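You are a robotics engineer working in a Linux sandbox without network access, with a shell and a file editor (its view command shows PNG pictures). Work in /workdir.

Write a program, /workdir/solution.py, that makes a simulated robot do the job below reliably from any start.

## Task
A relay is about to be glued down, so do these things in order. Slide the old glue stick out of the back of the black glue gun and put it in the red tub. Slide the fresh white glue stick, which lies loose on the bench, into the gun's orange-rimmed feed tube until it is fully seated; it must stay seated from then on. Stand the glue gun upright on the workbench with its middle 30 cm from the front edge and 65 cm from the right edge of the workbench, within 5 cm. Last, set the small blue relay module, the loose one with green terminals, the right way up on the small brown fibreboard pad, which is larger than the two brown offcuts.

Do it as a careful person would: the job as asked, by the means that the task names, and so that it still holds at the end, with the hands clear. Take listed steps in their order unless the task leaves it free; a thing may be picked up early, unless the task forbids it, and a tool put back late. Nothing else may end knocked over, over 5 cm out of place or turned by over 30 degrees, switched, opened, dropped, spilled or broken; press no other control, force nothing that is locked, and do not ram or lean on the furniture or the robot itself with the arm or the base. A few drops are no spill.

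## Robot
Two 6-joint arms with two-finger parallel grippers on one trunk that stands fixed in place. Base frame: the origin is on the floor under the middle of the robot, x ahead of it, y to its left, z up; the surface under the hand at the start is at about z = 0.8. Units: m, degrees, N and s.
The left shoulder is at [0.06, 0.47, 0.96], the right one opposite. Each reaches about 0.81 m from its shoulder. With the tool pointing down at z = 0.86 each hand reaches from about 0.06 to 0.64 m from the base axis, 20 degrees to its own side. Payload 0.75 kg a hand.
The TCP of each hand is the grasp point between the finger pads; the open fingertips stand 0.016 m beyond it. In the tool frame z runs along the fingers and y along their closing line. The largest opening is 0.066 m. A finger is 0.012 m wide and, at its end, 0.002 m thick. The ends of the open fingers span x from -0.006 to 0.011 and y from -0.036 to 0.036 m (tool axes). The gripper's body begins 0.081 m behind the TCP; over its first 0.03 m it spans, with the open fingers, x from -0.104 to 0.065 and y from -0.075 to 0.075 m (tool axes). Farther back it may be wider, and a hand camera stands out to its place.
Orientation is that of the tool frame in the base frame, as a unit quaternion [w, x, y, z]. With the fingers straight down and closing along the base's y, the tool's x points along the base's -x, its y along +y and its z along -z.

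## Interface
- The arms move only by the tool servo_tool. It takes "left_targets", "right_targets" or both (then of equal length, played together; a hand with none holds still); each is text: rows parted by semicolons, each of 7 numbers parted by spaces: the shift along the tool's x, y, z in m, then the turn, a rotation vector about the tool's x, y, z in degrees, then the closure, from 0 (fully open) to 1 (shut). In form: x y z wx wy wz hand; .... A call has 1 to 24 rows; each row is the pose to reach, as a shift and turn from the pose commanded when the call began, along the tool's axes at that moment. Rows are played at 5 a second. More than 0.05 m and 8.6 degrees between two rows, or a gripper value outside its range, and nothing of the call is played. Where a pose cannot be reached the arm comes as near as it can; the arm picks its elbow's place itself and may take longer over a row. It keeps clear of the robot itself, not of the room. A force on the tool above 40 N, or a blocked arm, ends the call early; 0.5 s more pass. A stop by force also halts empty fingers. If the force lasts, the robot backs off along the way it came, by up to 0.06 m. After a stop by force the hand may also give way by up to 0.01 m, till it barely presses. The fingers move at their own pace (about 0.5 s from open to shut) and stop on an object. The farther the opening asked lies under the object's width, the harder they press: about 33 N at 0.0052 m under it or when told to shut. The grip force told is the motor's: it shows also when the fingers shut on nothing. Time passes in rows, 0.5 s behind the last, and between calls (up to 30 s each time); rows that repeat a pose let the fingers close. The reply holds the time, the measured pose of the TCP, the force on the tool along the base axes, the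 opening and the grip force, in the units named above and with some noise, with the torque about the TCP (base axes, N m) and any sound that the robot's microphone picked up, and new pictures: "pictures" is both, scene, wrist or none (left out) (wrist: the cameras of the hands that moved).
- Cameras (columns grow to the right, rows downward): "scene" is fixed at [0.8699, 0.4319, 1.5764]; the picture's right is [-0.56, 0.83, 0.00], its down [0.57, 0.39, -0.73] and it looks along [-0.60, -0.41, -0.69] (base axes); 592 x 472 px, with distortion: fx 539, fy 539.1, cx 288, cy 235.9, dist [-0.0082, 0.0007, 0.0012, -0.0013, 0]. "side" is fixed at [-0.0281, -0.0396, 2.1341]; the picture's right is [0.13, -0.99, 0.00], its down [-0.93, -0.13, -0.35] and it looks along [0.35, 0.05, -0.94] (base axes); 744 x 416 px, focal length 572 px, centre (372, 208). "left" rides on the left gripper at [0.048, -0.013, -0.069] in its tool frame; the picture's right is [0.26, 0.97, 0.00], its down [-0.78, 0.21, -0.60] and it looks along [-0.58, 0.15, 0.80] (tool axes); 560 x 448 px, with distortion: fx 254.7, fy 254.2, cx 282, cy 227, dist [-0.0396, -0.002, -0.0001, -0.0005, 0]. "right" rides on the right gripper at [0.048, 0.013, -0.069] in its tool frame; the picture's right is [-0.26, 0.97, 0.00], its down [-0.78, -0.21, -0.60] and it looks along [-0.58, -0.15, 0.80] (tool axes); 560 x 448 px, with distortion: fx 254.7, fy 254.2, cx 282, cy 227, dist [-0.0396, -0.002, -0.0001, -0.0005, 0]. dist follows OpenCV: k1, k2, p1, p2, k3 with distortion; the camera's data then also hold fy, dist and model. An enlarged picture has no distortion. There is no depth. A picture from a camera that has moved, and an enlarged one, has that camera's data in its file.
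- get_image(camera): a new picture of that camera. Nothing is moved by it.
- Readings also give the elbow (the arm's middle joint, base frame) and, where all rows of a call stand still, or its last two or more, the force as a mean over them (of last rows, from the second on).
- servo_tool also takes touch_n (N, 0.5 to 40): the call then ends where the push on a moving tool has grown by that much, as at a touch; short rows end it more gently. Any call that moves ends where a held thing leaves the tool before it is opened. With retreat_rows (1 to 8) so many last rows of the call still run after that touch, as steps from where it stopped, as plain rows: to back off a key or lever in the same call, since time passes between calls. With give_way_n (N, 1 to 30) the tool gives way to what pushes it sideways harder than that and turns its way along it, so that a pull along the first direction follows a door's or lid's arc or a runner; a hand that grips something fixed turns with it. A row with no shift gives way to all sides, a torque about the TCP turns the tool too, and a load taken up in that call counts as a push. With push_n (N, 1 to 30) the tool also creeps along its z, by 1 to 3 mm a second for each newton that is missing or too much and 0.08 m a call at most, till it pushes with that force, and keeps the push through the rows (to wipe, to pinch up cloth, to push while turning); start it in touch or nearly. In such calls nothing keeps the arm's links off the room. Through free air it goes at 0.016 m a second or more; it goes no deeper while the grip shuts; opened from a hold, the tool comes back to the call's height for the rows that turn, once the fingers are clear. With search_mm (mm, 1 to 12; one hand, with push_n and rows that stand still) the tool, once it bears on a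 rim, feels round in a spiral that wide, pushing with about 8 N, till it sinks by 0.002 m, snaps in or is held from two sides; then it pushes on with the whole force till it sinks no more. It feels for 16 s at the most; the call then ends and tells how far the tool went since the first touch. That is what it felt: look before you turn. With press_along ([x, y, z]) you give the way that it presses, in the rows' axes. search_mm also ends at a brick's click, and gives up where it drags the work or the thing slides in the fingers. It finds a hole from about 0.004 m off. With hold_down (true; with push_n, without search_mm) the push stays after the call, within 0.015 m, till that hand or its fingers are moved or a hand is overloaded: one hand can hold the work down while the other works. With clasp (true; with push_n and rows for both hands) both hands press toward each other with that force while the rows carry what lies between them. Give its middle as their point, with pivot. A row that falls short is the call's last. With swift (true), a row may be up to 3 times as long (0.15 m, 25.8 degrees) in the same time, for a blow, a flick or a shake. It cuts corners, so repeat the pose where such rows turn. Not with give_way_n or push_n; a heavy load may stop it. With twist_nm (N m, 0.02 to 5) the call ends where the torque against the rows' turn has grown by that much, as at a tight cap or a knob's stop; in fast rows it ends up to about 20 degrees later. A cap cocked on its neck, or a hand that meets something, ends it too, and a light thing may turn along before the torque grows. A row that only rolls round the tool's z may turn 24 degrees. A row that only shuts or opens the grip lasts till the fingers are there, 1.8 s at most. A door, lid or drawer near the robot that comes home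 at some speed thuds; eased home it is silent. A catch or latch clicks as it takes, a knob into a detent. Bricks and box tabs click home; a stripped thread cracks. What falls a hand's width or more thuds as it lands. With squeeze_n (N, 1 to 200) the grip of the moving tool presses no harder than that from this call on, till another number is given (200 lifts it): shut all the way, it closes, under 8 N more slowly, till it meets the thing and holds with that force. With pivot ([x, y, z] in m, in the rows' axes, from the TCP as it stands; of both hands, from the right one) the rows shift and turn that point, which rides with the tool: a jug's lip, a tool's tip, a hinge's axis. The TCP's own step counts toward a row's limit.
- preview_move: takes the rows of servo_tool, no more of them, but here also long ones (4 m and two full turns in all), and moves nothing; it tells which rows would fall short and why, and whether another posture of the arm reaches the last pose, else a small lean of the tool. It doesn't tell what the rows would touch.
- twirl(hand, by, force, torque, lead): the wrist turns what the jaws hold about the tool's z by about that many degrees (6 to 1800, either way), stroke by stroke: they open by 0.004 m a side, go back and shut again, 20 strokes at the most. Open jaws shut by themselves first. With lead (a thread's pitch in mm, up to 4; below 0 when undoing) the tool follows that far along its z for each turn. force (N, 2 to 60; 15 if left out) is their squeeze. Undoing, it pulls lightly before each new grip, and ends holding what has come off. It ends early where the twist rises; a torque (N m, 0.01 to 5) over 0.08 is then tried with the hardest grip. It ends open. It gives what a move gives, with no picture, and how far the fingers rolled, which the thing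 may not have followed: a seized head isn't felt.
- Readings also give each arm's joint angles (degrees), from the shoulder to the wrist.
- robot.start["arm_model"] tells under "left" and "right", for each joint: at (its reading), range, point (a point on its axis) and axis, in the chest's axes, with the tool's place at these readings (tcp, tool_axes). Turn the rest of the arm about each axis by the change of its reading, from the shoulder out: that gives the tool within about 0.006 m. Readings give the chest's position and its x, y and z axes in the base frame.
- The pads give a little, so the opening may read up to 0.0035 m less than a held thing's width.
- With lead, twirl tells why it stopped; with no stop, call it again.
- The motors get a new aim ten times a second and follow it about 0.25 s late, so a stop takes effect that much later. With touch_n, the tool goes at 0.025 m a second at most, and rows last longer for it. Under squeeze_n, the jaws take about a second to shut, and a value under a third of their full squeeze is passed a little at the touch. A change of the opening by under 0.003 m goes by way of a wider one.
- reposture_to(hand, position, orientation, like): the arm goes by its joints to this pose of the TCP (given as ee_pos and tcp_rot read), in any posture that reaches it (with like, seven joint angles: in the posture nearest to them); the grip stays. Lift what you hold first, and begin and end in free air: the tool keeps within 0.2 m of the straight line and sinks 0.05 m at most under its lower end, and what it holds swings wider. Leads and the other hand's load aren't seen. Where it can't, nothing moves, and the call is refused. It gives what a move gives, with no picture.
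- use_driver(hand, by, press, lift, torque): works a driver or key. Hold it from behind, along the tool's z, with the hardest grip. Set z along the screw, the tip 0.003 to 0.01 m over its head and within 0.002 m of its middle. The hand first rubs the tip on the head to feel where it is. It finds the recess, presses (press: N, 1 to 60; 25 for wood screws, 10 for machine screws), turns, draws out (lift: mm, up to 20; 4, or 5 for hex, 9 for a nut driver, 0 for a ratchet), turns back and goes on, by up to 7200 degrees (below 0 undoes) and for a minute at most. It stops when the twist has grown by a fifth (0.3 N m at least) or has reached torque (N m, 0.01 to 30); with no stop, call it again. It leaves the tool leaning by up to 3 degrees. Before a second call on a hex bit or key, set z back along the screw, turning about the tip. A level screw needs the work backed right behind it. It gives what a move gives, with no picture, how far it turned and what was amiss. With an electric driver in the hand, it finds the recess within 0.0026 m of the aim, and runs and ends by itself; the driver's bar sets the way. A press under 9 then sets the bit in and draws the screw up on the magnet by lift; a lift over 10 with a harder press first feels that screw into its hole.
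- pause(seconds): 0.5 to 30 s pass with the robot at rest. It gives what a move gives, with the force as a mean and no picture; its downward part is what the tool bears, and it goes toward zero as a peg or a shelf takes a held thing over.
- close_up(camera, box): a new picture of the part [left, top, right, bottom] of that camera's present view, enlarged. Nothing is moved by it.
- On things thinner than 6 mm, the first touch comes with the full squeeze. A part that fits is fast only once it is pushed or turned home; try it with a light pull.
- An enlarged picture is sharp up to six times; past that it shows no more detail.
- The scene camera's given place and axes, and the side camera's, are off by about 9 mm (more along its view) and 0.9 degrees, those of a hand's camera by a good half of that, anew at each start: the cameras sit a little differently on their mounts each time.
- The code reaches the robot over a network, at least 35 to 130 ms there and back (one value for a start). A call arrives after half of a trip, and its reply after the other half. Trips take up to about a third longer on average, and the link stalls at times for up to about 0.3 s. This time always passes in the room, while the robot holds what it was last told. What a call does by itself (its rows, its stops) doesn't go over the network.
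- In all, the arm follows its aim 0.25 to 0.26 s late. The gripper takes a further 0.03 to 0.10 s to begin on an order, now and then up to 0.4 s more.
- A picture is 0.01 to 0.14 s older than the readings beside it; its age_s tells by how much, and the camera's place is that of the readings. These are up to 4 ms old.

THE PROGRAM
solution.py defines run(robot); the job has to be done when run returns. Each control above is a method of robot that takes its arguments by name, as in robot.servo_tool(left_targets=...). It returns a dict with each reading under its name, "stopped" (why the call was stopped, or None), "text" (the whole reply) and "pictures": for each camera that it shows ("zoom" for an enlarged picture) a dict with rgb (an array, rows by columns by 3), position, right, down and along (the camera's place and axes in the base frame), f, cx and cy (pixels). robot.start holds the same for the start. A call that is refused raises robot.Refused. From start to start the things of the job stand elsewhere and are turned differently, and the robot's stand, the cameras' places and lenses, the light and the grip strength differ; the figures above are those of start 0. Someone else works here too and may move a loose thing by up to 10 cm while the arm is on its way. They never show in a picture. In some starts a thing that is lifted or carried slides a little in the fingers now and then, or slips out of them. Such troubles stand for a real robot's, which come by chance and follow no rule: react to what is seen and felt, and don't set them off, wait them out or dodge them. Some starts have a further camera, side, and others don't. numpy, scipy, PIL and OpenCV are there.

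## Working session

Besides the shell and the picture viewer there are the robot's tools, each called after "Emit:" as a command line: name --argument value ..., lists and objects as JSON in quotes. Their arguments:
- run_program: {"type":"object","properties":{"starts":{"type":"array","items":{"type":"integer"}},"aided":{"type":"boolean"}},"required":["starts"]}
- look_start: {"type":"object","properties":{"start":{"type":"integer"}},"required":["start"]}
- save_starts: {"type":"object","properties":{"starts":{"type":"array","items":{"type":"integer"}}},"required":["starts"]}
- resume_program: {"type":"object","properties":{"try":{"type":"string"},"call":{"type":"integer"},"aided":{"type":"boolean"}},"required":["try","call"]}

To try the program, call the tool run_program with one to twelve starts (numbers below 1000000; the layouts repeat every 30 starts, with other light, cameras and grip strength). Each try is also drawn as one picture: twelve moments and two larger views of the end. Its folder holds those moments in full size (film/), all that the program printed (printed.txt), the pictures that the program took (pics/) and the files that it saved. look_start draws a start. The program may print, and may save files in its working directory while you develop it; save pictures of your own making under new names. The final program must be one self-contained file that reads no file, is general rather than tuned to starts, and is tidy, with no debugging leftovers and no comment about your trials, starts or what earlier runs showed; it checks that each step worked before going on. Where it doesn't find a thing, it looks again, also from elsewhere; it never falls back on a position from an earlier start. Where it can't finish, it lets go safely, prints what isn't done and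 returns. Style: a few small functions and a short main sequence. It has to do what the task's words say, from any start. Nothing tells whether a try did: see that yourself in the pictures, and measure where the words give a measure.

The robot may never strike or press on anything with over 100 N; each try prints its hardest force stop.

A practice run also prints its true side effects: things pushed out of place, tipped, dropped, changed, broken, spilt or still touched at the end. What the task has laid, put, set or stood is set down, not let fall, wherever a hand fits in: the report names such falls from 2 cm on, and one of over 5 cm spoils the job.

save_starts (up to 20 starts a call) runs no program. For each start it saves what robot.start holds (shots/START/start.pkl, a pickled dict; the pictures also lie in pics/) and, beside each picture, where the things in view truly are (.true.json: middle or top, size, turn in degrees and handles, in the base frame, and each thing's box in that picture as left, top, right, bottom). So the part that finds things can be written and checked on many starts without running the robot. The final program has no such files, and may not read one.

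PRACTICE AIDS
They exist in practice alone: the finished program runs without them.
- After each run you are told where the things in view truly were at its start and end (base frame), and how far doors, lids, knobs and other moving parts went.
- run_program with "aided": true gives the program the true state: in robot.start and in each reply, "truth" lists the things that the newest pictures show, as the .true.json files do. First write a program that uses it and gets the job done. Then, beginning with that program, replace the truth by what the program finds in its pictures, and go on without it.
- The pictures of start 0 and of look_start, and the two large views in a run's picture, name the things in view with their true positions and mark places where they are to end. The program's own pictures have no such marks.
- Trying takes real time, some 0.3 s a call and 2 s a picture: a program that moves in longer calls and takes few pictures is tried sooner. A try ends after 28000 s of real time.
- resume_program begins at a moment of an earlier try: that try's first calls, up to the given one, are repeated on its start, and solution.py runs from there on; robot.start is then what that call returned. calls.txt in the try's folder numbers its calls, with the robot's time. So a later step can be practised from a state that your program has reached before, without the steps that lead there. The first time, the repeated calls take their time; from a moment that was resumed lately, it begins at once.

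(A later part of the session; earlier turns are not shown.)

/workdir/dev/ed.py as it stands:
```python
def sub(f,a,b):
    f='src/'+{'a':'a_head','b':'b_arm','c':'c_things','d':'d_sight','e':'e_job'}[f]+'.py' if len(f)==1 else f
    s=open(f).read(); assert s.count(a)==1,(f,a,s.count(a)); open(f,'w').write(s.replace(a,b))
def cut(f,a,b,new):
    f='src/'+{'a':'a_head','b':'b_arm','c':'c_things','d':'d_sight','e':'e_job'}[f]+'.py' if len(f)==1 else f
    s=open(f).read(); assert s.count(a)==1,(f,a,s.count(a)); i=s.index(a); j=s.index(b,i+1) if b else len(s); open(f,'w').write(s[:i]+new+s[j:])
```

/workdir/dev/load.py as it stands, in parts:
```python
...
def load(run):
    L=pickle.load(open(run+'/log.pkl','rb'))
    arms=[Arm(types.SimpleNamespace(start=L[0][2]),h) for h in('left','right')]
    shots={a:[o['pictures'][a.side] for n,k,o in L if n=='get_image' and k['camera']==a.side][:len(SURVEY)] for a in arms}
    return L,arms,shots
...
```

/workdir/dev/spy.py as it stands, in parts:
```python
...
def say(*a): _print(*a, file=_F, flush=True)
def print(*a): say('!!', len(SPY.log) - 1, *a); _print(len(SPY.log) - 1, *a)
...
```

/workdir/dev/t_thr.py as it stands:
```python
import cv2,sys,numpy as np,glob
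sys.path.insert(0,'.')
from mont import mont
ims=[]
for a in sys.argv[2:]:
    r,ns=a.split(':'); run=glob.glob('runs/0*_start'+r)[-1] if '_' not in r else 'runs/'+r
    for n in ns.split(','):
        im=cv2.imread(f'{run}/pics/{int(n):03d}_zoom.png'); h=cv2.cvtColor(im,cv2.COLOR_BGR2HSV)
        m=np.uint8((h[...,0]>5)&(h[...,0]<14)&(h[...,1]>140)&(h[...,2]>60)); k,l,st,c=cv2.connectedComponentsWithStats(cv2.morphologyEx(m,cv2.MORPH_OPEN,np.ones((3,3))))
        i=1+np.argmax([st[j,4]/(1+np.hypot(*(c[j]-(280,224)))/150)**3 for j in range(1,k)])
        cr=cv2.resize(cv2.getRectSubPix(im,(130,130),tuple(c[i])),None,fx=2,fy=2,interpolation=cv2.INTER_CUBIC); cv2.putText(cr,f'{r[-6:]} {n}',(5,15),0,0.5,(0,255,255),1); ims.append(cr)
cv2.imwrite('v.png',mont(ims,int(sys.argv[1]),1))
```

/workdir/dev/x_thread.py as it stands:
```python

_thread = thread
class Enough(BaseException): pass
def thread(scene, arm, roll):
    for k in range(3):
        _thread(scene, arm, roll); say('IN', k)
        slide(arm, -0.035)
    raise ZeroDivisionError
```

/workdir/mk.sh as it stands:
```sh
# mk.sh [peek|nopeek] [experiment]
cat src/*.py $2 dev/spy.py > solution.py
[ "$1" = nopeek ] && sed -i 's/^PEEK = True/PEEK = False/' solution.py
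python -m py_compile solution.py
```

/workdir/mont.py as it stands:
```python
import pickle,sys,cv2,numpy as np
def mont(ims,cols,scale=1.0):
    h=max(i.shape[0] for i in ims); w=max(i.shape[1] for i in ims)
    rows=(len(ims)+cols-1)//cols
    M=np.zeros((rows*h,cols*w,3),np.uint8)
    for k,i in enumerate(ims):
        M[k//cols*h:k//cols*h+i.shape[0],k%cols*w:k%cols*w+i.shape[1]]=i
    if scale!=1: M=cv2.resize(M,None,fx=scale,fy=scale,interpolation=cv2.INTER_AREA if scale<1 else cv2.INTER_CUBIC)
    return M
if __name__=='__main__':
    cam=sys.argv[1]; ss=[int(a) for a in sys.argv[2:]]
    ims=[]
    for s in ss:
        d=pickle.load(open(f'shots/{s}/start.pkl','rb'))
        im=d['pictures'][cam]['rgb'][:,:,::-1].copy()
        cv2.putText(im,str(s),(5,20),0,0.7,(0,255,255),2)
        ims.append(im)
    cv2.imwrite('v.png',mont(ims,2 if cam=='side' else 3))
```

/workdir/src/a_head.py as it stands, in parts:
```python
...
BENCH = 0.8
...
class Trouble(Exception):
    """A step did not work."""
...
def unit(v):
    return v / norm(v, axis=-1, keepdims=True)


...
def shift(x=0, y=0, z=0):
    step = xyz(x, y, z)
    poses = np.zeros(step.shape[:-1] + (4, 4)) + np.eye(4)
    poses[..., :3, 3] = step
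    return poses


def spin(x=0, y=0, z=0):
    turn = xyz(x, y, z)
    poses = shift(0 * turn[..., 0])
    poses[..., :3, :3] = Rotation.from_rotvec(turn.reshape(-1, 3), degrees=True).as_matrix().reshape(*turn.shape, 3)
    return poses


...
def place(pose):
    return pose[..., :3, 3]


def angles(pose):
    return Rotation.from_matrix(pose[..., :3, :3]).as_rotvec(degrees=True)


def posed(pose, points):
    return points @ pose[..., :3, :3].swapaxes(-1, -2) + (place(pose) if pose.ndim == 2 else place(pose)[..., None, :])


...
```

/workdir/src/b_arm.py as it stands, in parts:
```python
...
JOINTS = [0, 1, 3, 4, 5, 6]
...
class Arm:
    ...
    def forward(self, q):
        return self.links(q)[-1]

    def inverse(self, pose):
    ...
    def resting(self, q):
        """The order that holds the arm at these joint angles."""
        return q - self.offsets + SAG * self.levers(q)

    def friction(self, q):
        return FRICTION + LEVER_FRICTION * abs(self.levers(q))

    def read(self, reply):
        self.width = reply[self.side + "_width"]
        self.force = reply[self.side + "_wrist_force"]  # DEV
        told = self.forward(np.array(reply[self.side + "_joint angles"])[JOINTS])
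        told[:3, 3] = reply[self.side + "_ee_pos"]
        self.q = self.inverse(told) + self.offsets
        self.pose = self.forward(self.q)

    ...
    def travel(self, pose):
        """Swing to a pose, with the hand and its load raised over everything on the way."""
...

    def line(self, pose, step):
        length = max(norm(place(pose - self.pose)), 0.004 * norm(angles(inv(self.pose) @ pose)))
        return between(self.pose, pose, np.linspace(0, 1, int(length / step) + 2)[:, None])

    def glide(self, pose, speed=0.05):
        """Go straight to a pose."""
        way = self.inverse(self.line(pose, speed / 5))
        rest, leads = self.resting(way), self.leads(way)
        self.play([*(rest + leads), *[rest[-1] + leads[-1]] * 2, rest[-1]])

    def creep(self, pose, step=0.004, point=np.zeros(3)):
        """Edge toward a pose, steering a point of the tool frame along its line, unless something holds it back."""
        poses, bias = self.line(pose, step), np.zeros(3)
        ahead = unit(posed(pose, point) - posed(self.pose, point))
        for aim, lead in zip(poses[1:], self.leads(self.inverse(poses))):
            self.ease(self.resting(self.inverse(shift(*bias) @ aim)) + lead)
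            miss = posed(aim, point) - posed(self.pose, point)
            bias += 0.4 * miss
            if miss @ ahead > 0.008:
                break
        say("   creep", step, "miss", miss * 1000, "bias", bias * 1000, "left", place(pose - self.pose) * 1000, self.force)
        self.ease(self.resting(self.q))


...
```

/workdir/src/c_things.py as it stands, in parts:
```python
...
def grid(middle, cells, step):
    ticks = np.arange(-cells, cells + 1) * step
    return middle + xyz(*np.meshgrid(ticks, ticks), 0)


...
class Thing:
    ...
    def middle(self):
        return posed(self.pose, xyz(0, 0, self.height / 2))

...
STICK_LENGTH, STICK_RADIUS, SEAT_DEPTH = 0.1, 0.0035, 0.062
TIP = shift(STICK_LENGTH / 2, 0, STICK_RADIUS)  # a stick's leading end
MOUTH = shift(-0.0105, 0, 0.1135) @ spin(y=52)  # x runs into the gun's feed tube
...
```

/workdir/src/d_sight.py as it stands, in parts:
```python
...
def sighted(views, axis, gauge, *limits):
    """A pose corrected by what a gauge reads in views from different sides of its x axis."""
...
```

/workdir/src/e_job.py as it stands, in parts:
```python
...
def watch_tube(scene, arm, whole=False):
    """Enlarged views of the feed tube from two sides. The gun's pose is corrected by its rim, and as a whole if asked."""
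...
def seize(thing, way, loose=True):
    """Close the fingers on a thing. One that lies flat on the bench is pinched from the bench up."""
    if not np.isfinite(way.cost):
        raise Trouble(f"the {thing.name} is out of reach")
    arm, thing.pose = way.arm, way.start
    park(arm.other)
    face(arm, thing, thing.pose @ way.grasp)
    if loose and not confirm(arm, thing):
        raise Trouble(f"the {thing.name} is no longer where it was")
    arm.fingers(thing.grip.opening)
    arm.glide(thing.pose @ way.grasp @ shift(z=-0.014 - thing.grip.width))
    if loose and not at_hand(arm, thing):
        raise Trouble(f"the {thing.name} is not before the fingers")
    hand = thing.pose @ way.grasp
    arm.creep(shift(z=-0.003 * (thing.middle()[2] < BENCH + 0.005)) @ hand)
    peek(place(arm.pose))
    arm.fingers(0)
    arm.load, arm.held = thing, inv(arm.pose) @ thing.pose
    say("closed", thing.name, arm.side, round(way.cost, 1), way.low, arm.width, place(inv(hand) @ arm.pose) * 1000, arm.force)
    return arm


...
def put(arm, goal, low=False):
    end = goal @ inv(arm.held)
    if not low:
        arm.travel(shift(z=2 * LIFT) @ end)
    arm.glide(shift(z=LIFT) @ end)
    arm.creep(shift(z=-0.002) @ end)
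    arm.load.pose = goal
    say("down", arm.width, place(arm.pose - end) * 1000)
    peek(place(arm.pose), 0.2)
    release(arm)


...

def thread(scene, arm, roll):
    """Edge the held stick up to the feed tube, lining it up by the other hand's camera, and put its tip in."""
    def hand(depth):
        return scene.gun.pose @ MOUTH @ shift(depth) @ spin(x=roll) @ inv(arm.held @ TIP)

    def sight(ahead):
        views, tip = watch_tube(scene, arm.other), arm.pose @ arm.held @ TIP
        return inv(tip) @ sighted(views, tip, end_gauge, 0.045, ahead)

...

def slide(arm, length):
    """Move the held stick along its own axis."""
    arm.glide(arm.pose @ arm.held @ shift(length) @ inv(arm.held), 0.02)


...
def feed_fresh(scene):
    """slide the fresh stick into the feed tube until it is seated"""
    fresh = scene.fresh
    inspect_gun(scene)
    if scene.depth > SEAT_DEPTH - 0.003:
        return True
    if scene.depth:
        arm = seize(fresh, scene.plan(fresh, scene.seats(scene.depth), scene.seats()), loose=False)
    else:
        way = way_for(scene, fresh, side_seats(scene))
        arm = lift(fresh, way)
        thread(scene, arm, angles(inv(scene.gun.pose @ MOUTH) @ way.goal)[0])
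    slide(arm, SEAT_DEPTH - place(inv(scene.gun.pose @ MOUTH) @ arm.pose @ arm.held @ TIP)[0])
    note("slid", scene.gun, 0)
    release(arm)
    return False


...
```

```bash
cd /workdir && cat dev/t_lag3.py; echo -----; cat dev/t_creep.py; echo ----; cat dev/load.py
```

```text
exec(open('dev/load.py').read())
D=[];W=[];N=[]
for r,run in enumerate(sys.argv[1:]):
    L,arms,shots=load(run)
    print(np.std([o['right_joint angles'] for n,k,o in L[8:25]],0),np.std([o['right_tcp_rot'] for n,k,o in L[8:25]],0)*1000)
    for n,k,o in L:
        for a in arms:
            if n=='reposture_to' and k['hand']==a.side: a.order=np.array(k['like'])[JOINTS]; a.read(o); a.dead=False
            if n=='servo_tool' and a.side+'_targets' in k:
                rows=np.array([[float(x) for x in r.split()] for r in k[a.side+'_targets'].split(';')])
                Q=a.inverse(a.forward(a.order)@shift(*rows[:,:3].T)@spin(*rows[:,3:6].T)); q0=a.q; a.read(o); a.order=Q[-1]
                if getattr(a,'dead',1) or len(Q)!=8 or abs(a.q-q0).max()>6: continue
                links=a.links(a.q)
                lev=[np.array([np.cross(l[:3,ax],place(p-l))[2] for l,ax in zip(links,(2,1,1,2,1,2))])*[1,1,1,-a.sign,1,-a.sign] for p in (links[-1],links[4],links[2])]
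                D.append((a.order-a.q,a.q-q0,*lev)); W.append(2*r+(a.sign<0))
                N.append(angles(inv(a.pose)[:3,:3]@Rotation.from_quat(o[a.side+'_tcp_rot'],scalar_first=True).as_matrix()))
D=np.array(D); W=np.array(W); lag,dq,l1,l2,l3=D.transpose(1,0,2); print(len(D),'rot diff',np.std(N,0))
for j in range(6):
    ok=abs(dq[:,j])>0.4; s=np.sign(dq[:,j])
    for name,lv in (('tcp',l1),('wrist',l2),('mix',(l1+2*l2+l3)/4))[:3 if j==1 else 2 if j==2 else 1]:
        A=np.c_[s*0+1,lv[:,j],s,s*abs(lv[:,j])][ok]; c=np.linalg.lstsq(A,lag[ok,j],rcond=1e-6)[0]; e=lag[ok,j]-A@c
        print(j,name,c,'rms',e.std().round(2),'mid',np.array([e[W[ok]==w].mean() for w in range(W.max()+1)]),'half',np.array([(e*s[ok])[W[ok]==w].mean() for w in range(W.max()+1)]))
-----
import pickle,glob,sys,numpy as np
np.set_printoptions(suppress=True,linewidth=200,precision=2)
R=[r for f in glob.glob(f'runs/{sys.argv[1]}_start*/creep.pkl') for r in pickle.load(open(f,'rb'))]
for m in sorted({r[1] for r in R}):
    E=np.array([r[2] for r in R if r[1]==m])*1000
    L=np.linalg.norm(E[...,1:],axis=-1)
    print(m,len(E),'rms',np.sqrt((L**2).mean(0)),'p<0.7',(L<0.7).mean(0))
    h=E.shape[1]//2
    print('   mean',E[:,h:].mean((0,1)),'std',E[:,h:].std((0,1)),'lag1',[np.corrcoef(E[:,h:-1,k].ravel(),E[:,h+1:,k].ravel())[0,1].round(2) for k in range(3)])
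----
import pickle,types,glob,sys,os,time
os.environ['OMP_NUM_THREADS']='1'
for f in sorted(glob.glob('src/*.py')): exec(compile(open(f).read(),f,'exec'))
np.set_printoptions(suppress=True,linewidth=200,precision=2)
sys.path.insert(0,'.')
from mont import mont
def load(run):
    L=pickle.load(open(run+'/log.pkl','rb'))
    arms=[Arm(types.SimpleNamespace(start=L[0][2]),h) for h in('left','right')]
    shots={a:[o['pictures'][a.side] for n,k,o in L if n=='get_image' and k['camera']==a.side][:len(SURVEY)] for a in arms}
    return L,arms,shots
def truth(o,name):
    return [t for t in o['truth'] if t['name']==name]
import json
def pic(f):
    p=json.load(open(f[:-4]+'.json')); p['rgb']=cv2.imread(f)[...,::-1].copy(); return p
def from_pics(run):
    """A calibrated scene from an unaided run's pictures."""
    n=run.split('start')[1]; st=pickle.load(open(f'shots/{n}/start.pkl','rb'))
    sc=Scene(types.SimpleNamespace(start=st))
    shots={a:[pic(f) for f in sorted(glob.glob(f'{run}/pics/*_{a.side}.png'))[1:8]] for a in sc.arms}
    if os.path.exists(f'shots/{n}/cal.pkl'):
        for a,c in zip(sc.arms,pickle.load(open(f'shots/{n}/cal.pkl','rb'))): a.offsets,a.mount,a.white=c
    else:
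        calibrate(sc.arms,shots); pickle.dump([(a.offsets,a.mount,a.white) for a in sc.arms],open(f'shots/{n}/cal.pkl','wb'))
    sc.truth={t['name']:t for t in json.load(open(f'shots/{n}/pics/000_scene.true.json'))['things']}
    return sc,shots
def draw(v,thing,pose,col,im=None):
    im=np.ascontiguousarray(np.uint8(np.clip(v.rgb*200,0,255))[...,::-1]) if im is None else im
    for part in thing.parts: cv2.polylines(im,[cv2.convexHull(np.int32(v.pixels(posed(pose,part))))],True,col,1)
    return im
```

```bash
cd /workdir && cat > dev/t_j.py <<'E'
exec(open('dev/load.py').read())
import matplotlib; matplotlib.use('Agg'); import matplotlib.pyplot as plt
L,arms,shots=load(sys.argv[1]); side=sys.argv[2]; lo,hi=int(sys.argv[3]),int(sys.argv[4])
R=[]
for i,(n,k,o) in enumerate(L):
    for a in arms:
        if n=='reposture_to' and k['hand']==a.side: a.order=np.array(k['like'])[JOINTS]; a.read(o)
        if n=='servo_tool' and a.side+'_targets' in k:
            rows=np.array([[float(x) for x in r.split()] for r in k[a.side+'_targets'].split(';')])
            Q=a.inverse(a.forward(a.order)@shift(*rows[:,:3].T)@spin(*rows[:,3:6].T)); a.read(o); a.order=Q[-1]
            if a.side==side and lo<=i<=hi: R.append((i,a.order-(a.resting(a.q)-a.q),a.q,a.friction(a.q)))
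I=[r[0] for r in R]; O=np.array([r[1] for r in R]); Q=np.array([r[2] for r in R]); print(R[0][3], Q[0])
f,ax=plt.subplots(6,1,figsize=(16,13))
for j in range(6): ax[j].plot(O[:,j],'.-'); ax[j].plot(Q[:,j],'.-'); ax[j].grid(); ax[j].set_xticks(range(0,len(I),2),I[::2])
plt.tight_layout(); plt.savefig('v.png',dpi=85)
E
grep -n closed runs/038_start215568/say.txt; python dev/t_j.py runs/038_start215568 right 176 275
```

```text
10:closed glue gun left 7.4 True 0.0412 [-0.3 -1.1 -0.3] [7.2, -3.5, -0.7]
23:closed old stick right 11.6 False 0.0056 [ 1.6 -1.9 -0.3] [0.6, 0.7, 0.0]
42:closed fresh stick right 9.5 False 0.0056 [-0.1 -1.1 -0.3] [4.6, 3.1, -0.1]Traceback (most recent call last):
  File "/workdir/dev/t_j.py", line 2, in <module>
    import matplotlib; matplotlib.use('Agg'); import matplotlib.pyplot as plt
    ^^^^^^^^^^^^^^^^^
ModuleNotFoundError: No module named 'matplotlib'
```

View /workdir/v.png

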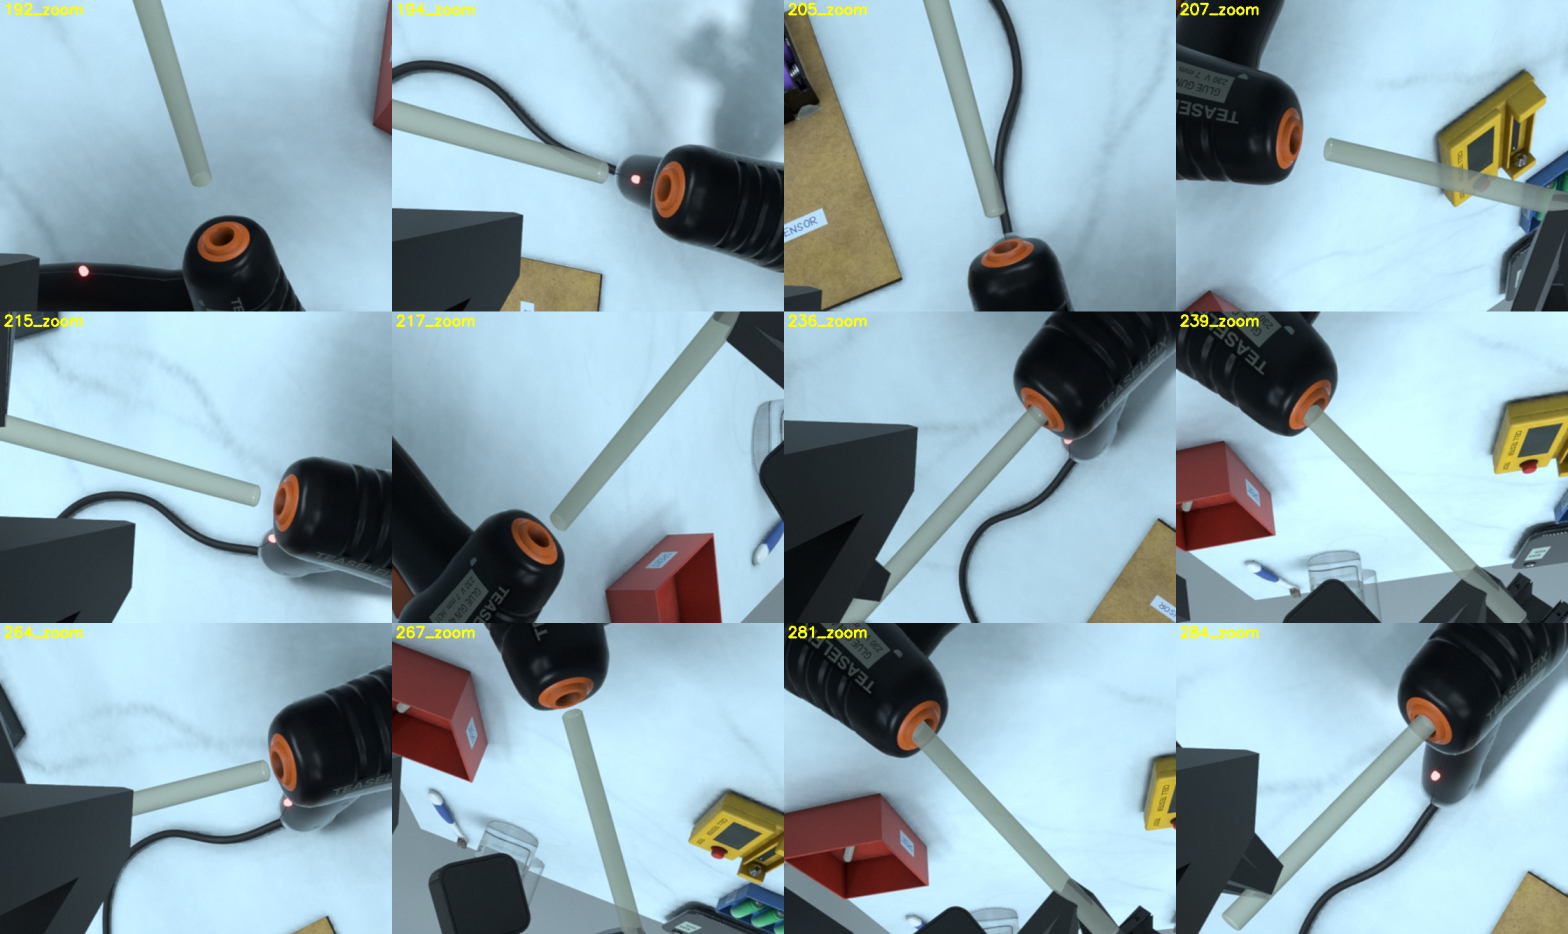

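```bash
cd /workdir && python - <<'E'
s=open('dev/t_j.py').read()
s=s.replace("import matplotlib; matplotlib.use('Agg'); import matplotlib.pyplot as plt\n","")
s=s[:s.index('f,ax=')]+'''
W,H=1500,190; im=np.full((6*H,W,3),255,np.uint8); X=np.linspace(40,W-10,len(I))
for j in range(6):
    a,b=min(O[:,j].min(),Q[:,j].min()),max(O[:,j].max(),Q[:,j].max()); Y=lambda v:j*H+H-15-(v-a)/(b-a)*(H-25)
    for g in np.arange(np.ceil(a*2)/2,b,.5): cv2.line(im,(40,int(Y(g))),(W,int(Y(g))),(220,)*3); cv2.putText(im,f'{g:.1f}',(0,int(Y(g))),0,.35,0)
    for D,c in((O,(255,0,0)),(Q,(0,0,255))):
        P=np.int32(np.c_[X,Y(D[:,j])]); cv2.polylines(im,[P],False,c,1,cv2.LINE_AA)
        for p in P: cv2.circle(im,tuple(map(int,p)),2,c,-1)
for x,i in zip(X,I): cv2.putText(im,str(i),(int(x)-10,6*H-2),0,.35,0)
cv2.imwrite('v.png',im)
'''
open('dev/t_j.py','w').write(s)
E
python dev/t_j.py runs/038_start215568 right 181 275
```

```text
[0.13 1.4  0.42 0.15 0.15 0.1 ] [ 37.94  48.67  50.05  65.49  46.92 140.87]
```

View /workdir/v.png

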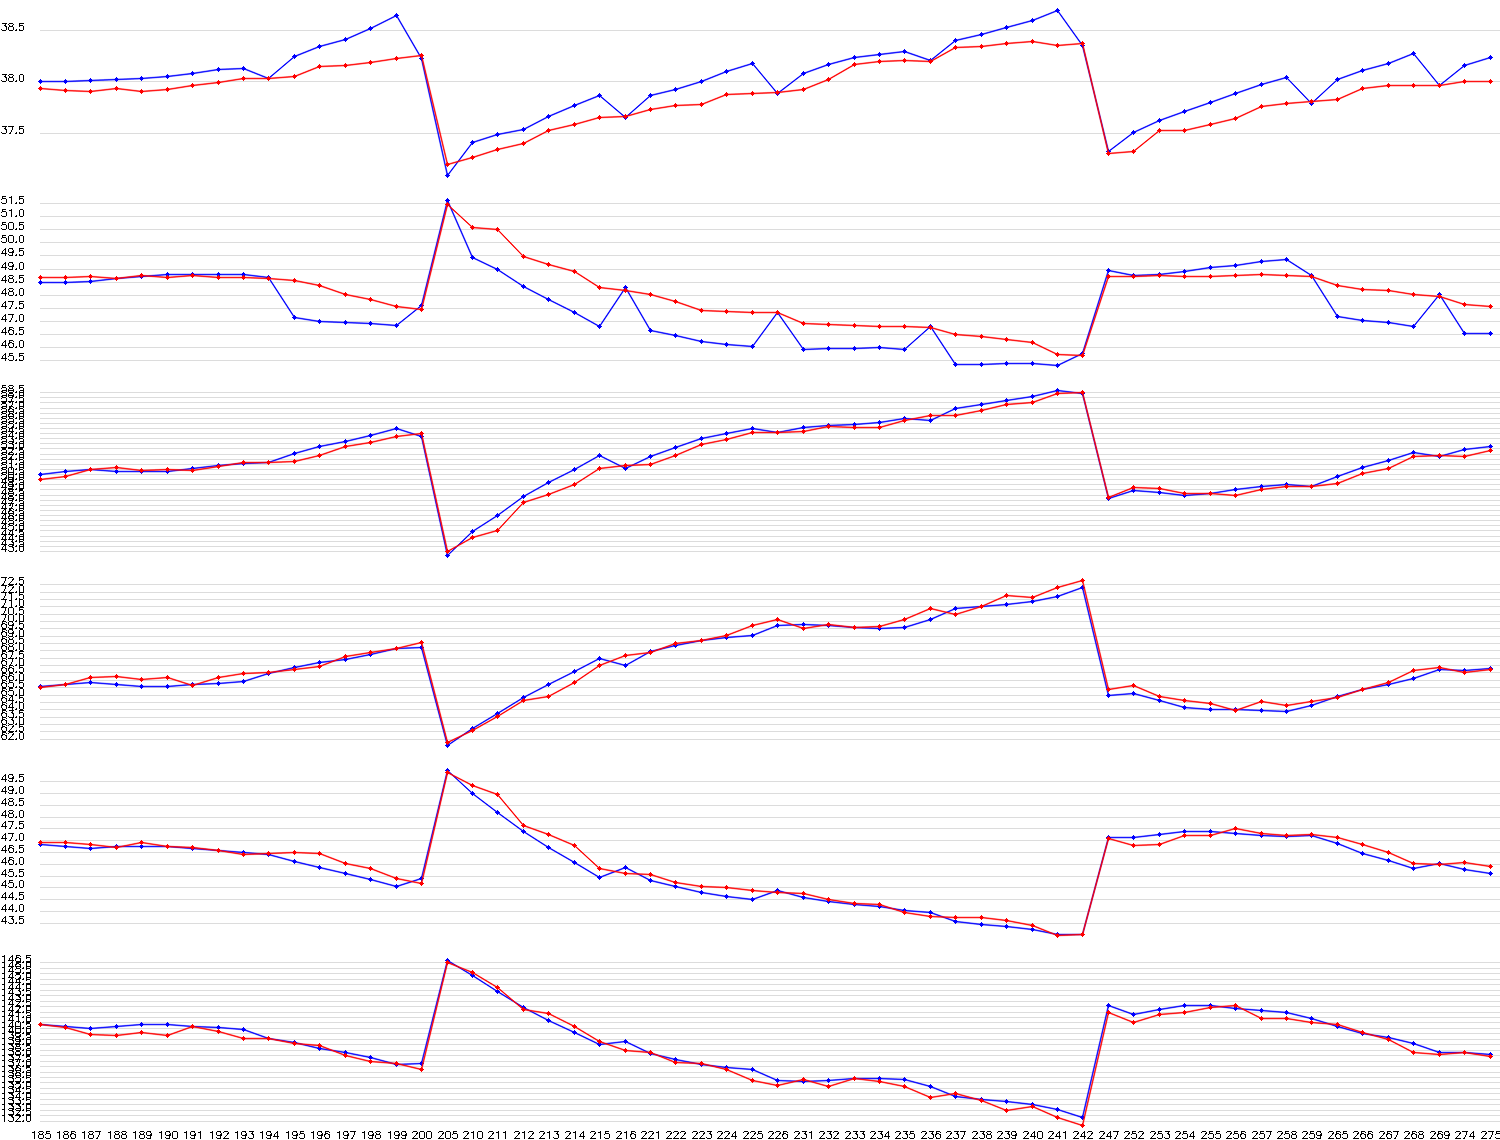

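```bash
cd /workdir && python dev/t_thr.py 6 038_start215568:236,239,281,284,330,332,374,376,422,424,466,468,517,519,559,561,602,604,645,647,691,694,735,737
```

```text
(no output)
```

View /workdir/v.png

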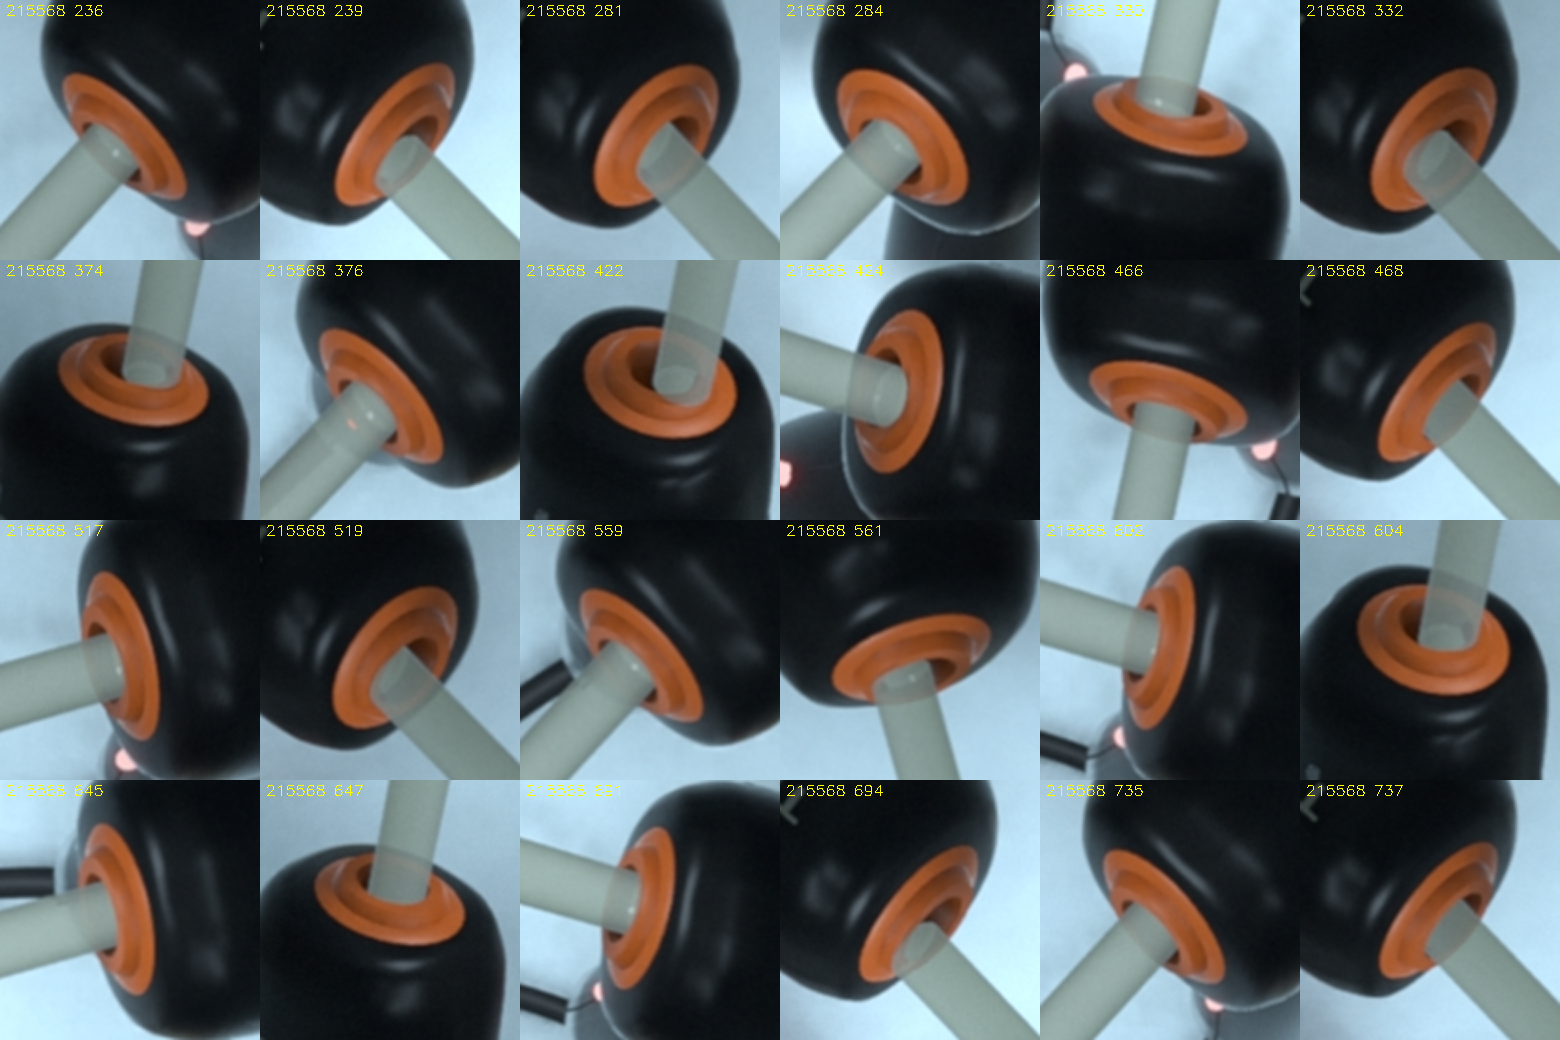

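```bash
cd /workdir && for d in runs/0*; do if [ -f $d/say.txt ] && grep -q entered $d/say.txt; then echo "$(basename $d) $(grep 'closed fresh' $d/say.txt | tail -1 | cut -d' ' -f4): $(grep entered $d/say.txt | sed 's/ *entered *//; s/  */ /g' | cut -c1-42 | tr '\n' '|' | cut -c1-330)"; fi; done | grep -v ^038
```

```text
015_start2 left: [ 0.5 -0.2 -1. ]|[ 7.8 -0.4 0.6]|
015_start3 left: [ 8.3 0.4 -0.7]|
015_start4 left: [ 1.6 -1.4 0.1]|[ 7.4 -0.1 0.4]|
015_start5 left: [-1.5 0.9 2.9]|[ 9.1 0.5 -0.5]|
015_start6 left: [6.4 0.1 0.8]|
018_start1 left: [ 7.7 1.1 -0.3]|
018_start2 left: [ 7.1 0.3 -0.7]|
018_start29 right: [-0.2 0.3 -2.1]|[ 7.8 0.3 -1.1]|
018_start6 left: [ 9.4 0. -0.8]|
022_start10 right: [ 7.5 -0.2 0.8]|
022_start11 right: [8.5 0.5 0.4]|
022_start12 left: [ 8.8 -0.4 -0.7]|
022_start13 left: [ 0.5 -0. 0.7]|[ 9.7 -0.1 0.8]|
022_start14 left: [ 9.9 0.4 -1.2]|
022_start15 right: [-0.5 0. -2.1]|[ 1.4 0.6 -2.6]|[ 8.4 0.3 -0.7]|
022_start16 left: [ 7.2 0.3 -1.3]|
022_start8 right: [ 7.6 0.3 -0.3]|
025_start4021 left: [6.9 0.4 1.1]|
025_start5012 left: [ 9.7 1. -0.6]|
025_start7024 left: [ 8.5 -0.1 0.4]|
025_start8015 left: [6.9 0.6 0.1]|
026_start11018 right: [ 1.3 1.1 -6.8] aim [ 2. -2.5]|[ 1.9 0.9 -0.7] aim [ 1. -0.4]|[ 2.7 -0.9 1. ] aim [-0.3 0.1]|[10.1 0.4 0.4] aim [ 0.7 -0.4]|
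026_start112 right: [ 1.9 -1.6 0.1] aim [-2. 2.5]|[2.6 0.7 0.8] aim [-0.4 1.8]|[8.2 0.8 0.5] aim [0.2 0.3]|
026_start4021 left: [ 1.4 -2.2 -1.9] aim [-2. -2.5]|[ 2.2 -0.9 -0.6] aim [-0. -1.5]|[ 1.5 -0.1 -1.4] aim [ 0.3 -1. ]|[ 0.9 0.8 -0.5] aim [ 0.6 -0.5]|[ 9. -0.5 -1.1] aim [-0.1 -0.4]|
026_start5012 left: [-0.1 -2.1 2. ] aim [-2. 2.5]|[0.7 0.2 0.5] aim [0. 1.7]|[ 1.8 -0.4 1.8] aim [0.3 1.6]|[1.1 0.5 1. ] aim [0.5 0.5]|[ 7.4 0.3 -0. ] aim [ 0.2 -0.3]|
027_start113 left: [ 8.1 -0.1 -0.1] aim [0. 0.]|
027_start3000 left: [ 1. 0.5 -0.3] aim [0. 0.]|[ 8.3 0.9 -0.5] aim [1. 0.]|
035_start45014 left: [6.8 0.4 1.1] aim [0. 0.]|
```

```bash
cd /workdir && mkdir -p old5 && cp src/* old5/ && python - <<'E'
exec(open('dev/ed.py').read())
cut('e','def thread(scene, arm, roll):','def slide(arm, length):','''def entry(scene, arm):
    """Where the held stick's tip is in the frame of the feed tube's mouth."""
    return place(inv(scene.gun.pose @ MOUTH) @ arm.pose @ arm.held @ TIP)


def thread(scene, arm, roll):
    """Edge the held stick into the feed tube, lined up by the other hand's camera and aimed off by any miss seen."""
    def hand(depth):
        return scene.gun.pose @ MOUTH @ shift(depth, *aim) @ spin(x=roll) @ inv(arm.held @ TIP)

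    def sight(ahead):
        tip = arm.pose @ arm.held @ TIP
        return inv(tip) @ sighted(watch_tube(scene, arm.other), tip, end_gauge, 0.045, ahead)

    aim = np.zeros(2)
    arm.travel(hand(-0.03))
    for _ in range(10):
        arm.glide(hand(-0.022), 0.02)
        error = sight(0.012)
        arm.held = arm.held @ TIP @ error @ inv(TIP)
        say("tip fix", place(error) * 1000, angles(error))
        if norm(place(error)) > 0.004:
            continue
        for depths in (np.linspace(-0.022, -0.008, 8), np.linspace(-0.008, 0.008, 17)):
            arm.creep(hand(depths), place(arm.held @ TIP))
            say("   entered", entry(scene, arm) * 1000)
            arm.held = arm.held @ shift(0, *np.clip(place(sight(0))[1:], -0.003, 0.003))
            say("   seen", entry(scene, arm) * 1000, "aim", aim * 1000)
        depth, *miss = entry(scene, arm)
        if depth > 0.0045 and norm(miss) < 0.003:
            return
        aim -= 0.4 * np.clip(miss, -0.003, 0.003)
    raise Trouble("the fresh stick does not find the feed tube")


''')
sub('e','slide(arm, SEAT_DEPTH - place(inv(scene.gun.pose @ MOUTH) @ arm.pose @ arm.held @ TIP)[0])','slide(arm, SEAT_DEPTH - entry(scene, arm)[0])')
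sub('e','arm.creep(shift(z=-0.003 * (thing.middle()[2] < BENCH + 0.005)) @ hand)','arm.creep(arm.line(shift(z=-0.003 * (thing.middle()[2] < BENCH + 0.005)) @ hand))')
sub('e','arm.creep(shift(z=-0.002) @ end)','arm.creep(arm.line(shift(z=-0.002) @ end))')
sub('b','def line(self, pose, step):','def line(self, pose, step=0.004):')
cut('b','    def creep(self, pose','        for aim, lead in zip','''    def creep(self, poses, point=np.zeros(3)):
        """Edge along a line of poses, steering a point of the tool frame, unless something holds it back."""
        bias, ahead = np.zeros(3), unit(posed(poses[-1], point) - posed(poses[0], point))
''')
sub('b','say("   creep", step, "miss", miss * 1000, "bias", bias * 1000, "left", place(pose - self.pose) * 1000, self.force)','say("   creep", "miss", miss * 1000, "bias", bias * 1000, "left", place(poses[-1] - self.pose) * 1000, self.force)')
E
cat dev/ed.py; sed -n '/def creep/,/^def matches/p' src/b_arm.py; grep -n 'def slide' src/e_job.py; sh mk.sh nopeek dev/x_thread.py
```

```text
def sub(f,a,b):
    f='src/'+{'a':'a_head','b':'b_arm','c':'c_things','d':'d_sight','e':'e_job'}[f]+'.py' if len(f)==1 else f
    s=open(f).read(); assert s.count(a)==1,(f,a,s.count(a)); open(f,'w').write(s.replace(a,b))
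def cut(f,a,b,new):
    f='src/'+{'a':'a_head','b':'b_arm','c':'c_things','d':'d_sight','e':'e_job'}[f]+'.py' if len(f)==1 else f
    s=open(f).read(); assert s.count(a)==1,(f,a,s.count(a)); i=s.index(a); j=s.index(b,i+1) if b else len(s); open(f,'w').write(s[:i]+new+s[j:])
    def creep(self, poses, point=np.zeros(3)):
        """Edge along a line of poses, steering a point of the tool frame, unless something holds it back."""
        bias, ahead = np.zeros(3), unit(posed(poses[-1], point) - posed(poses[0], point))
        for aim, lead in zip(poses[1:], self.leads(self.inverse(poses))):
            self.ease(self.resting(self.inverse(shift(*bias) @ aim)) + lead)
            miss = posed(aim, point) - posed(self.pose, point)
            bias += 0.4 * miss
            if miss @ ahead > 0.008:
                break
        say("   creep", "miss", miss * 1000, "bias", bias * 1000, "left", place(poses[-1] - self.pose) * 1000, self.force)
        self.ease(self.resting(self.q))


def matches(views):
416:def slide(arm, length):
```

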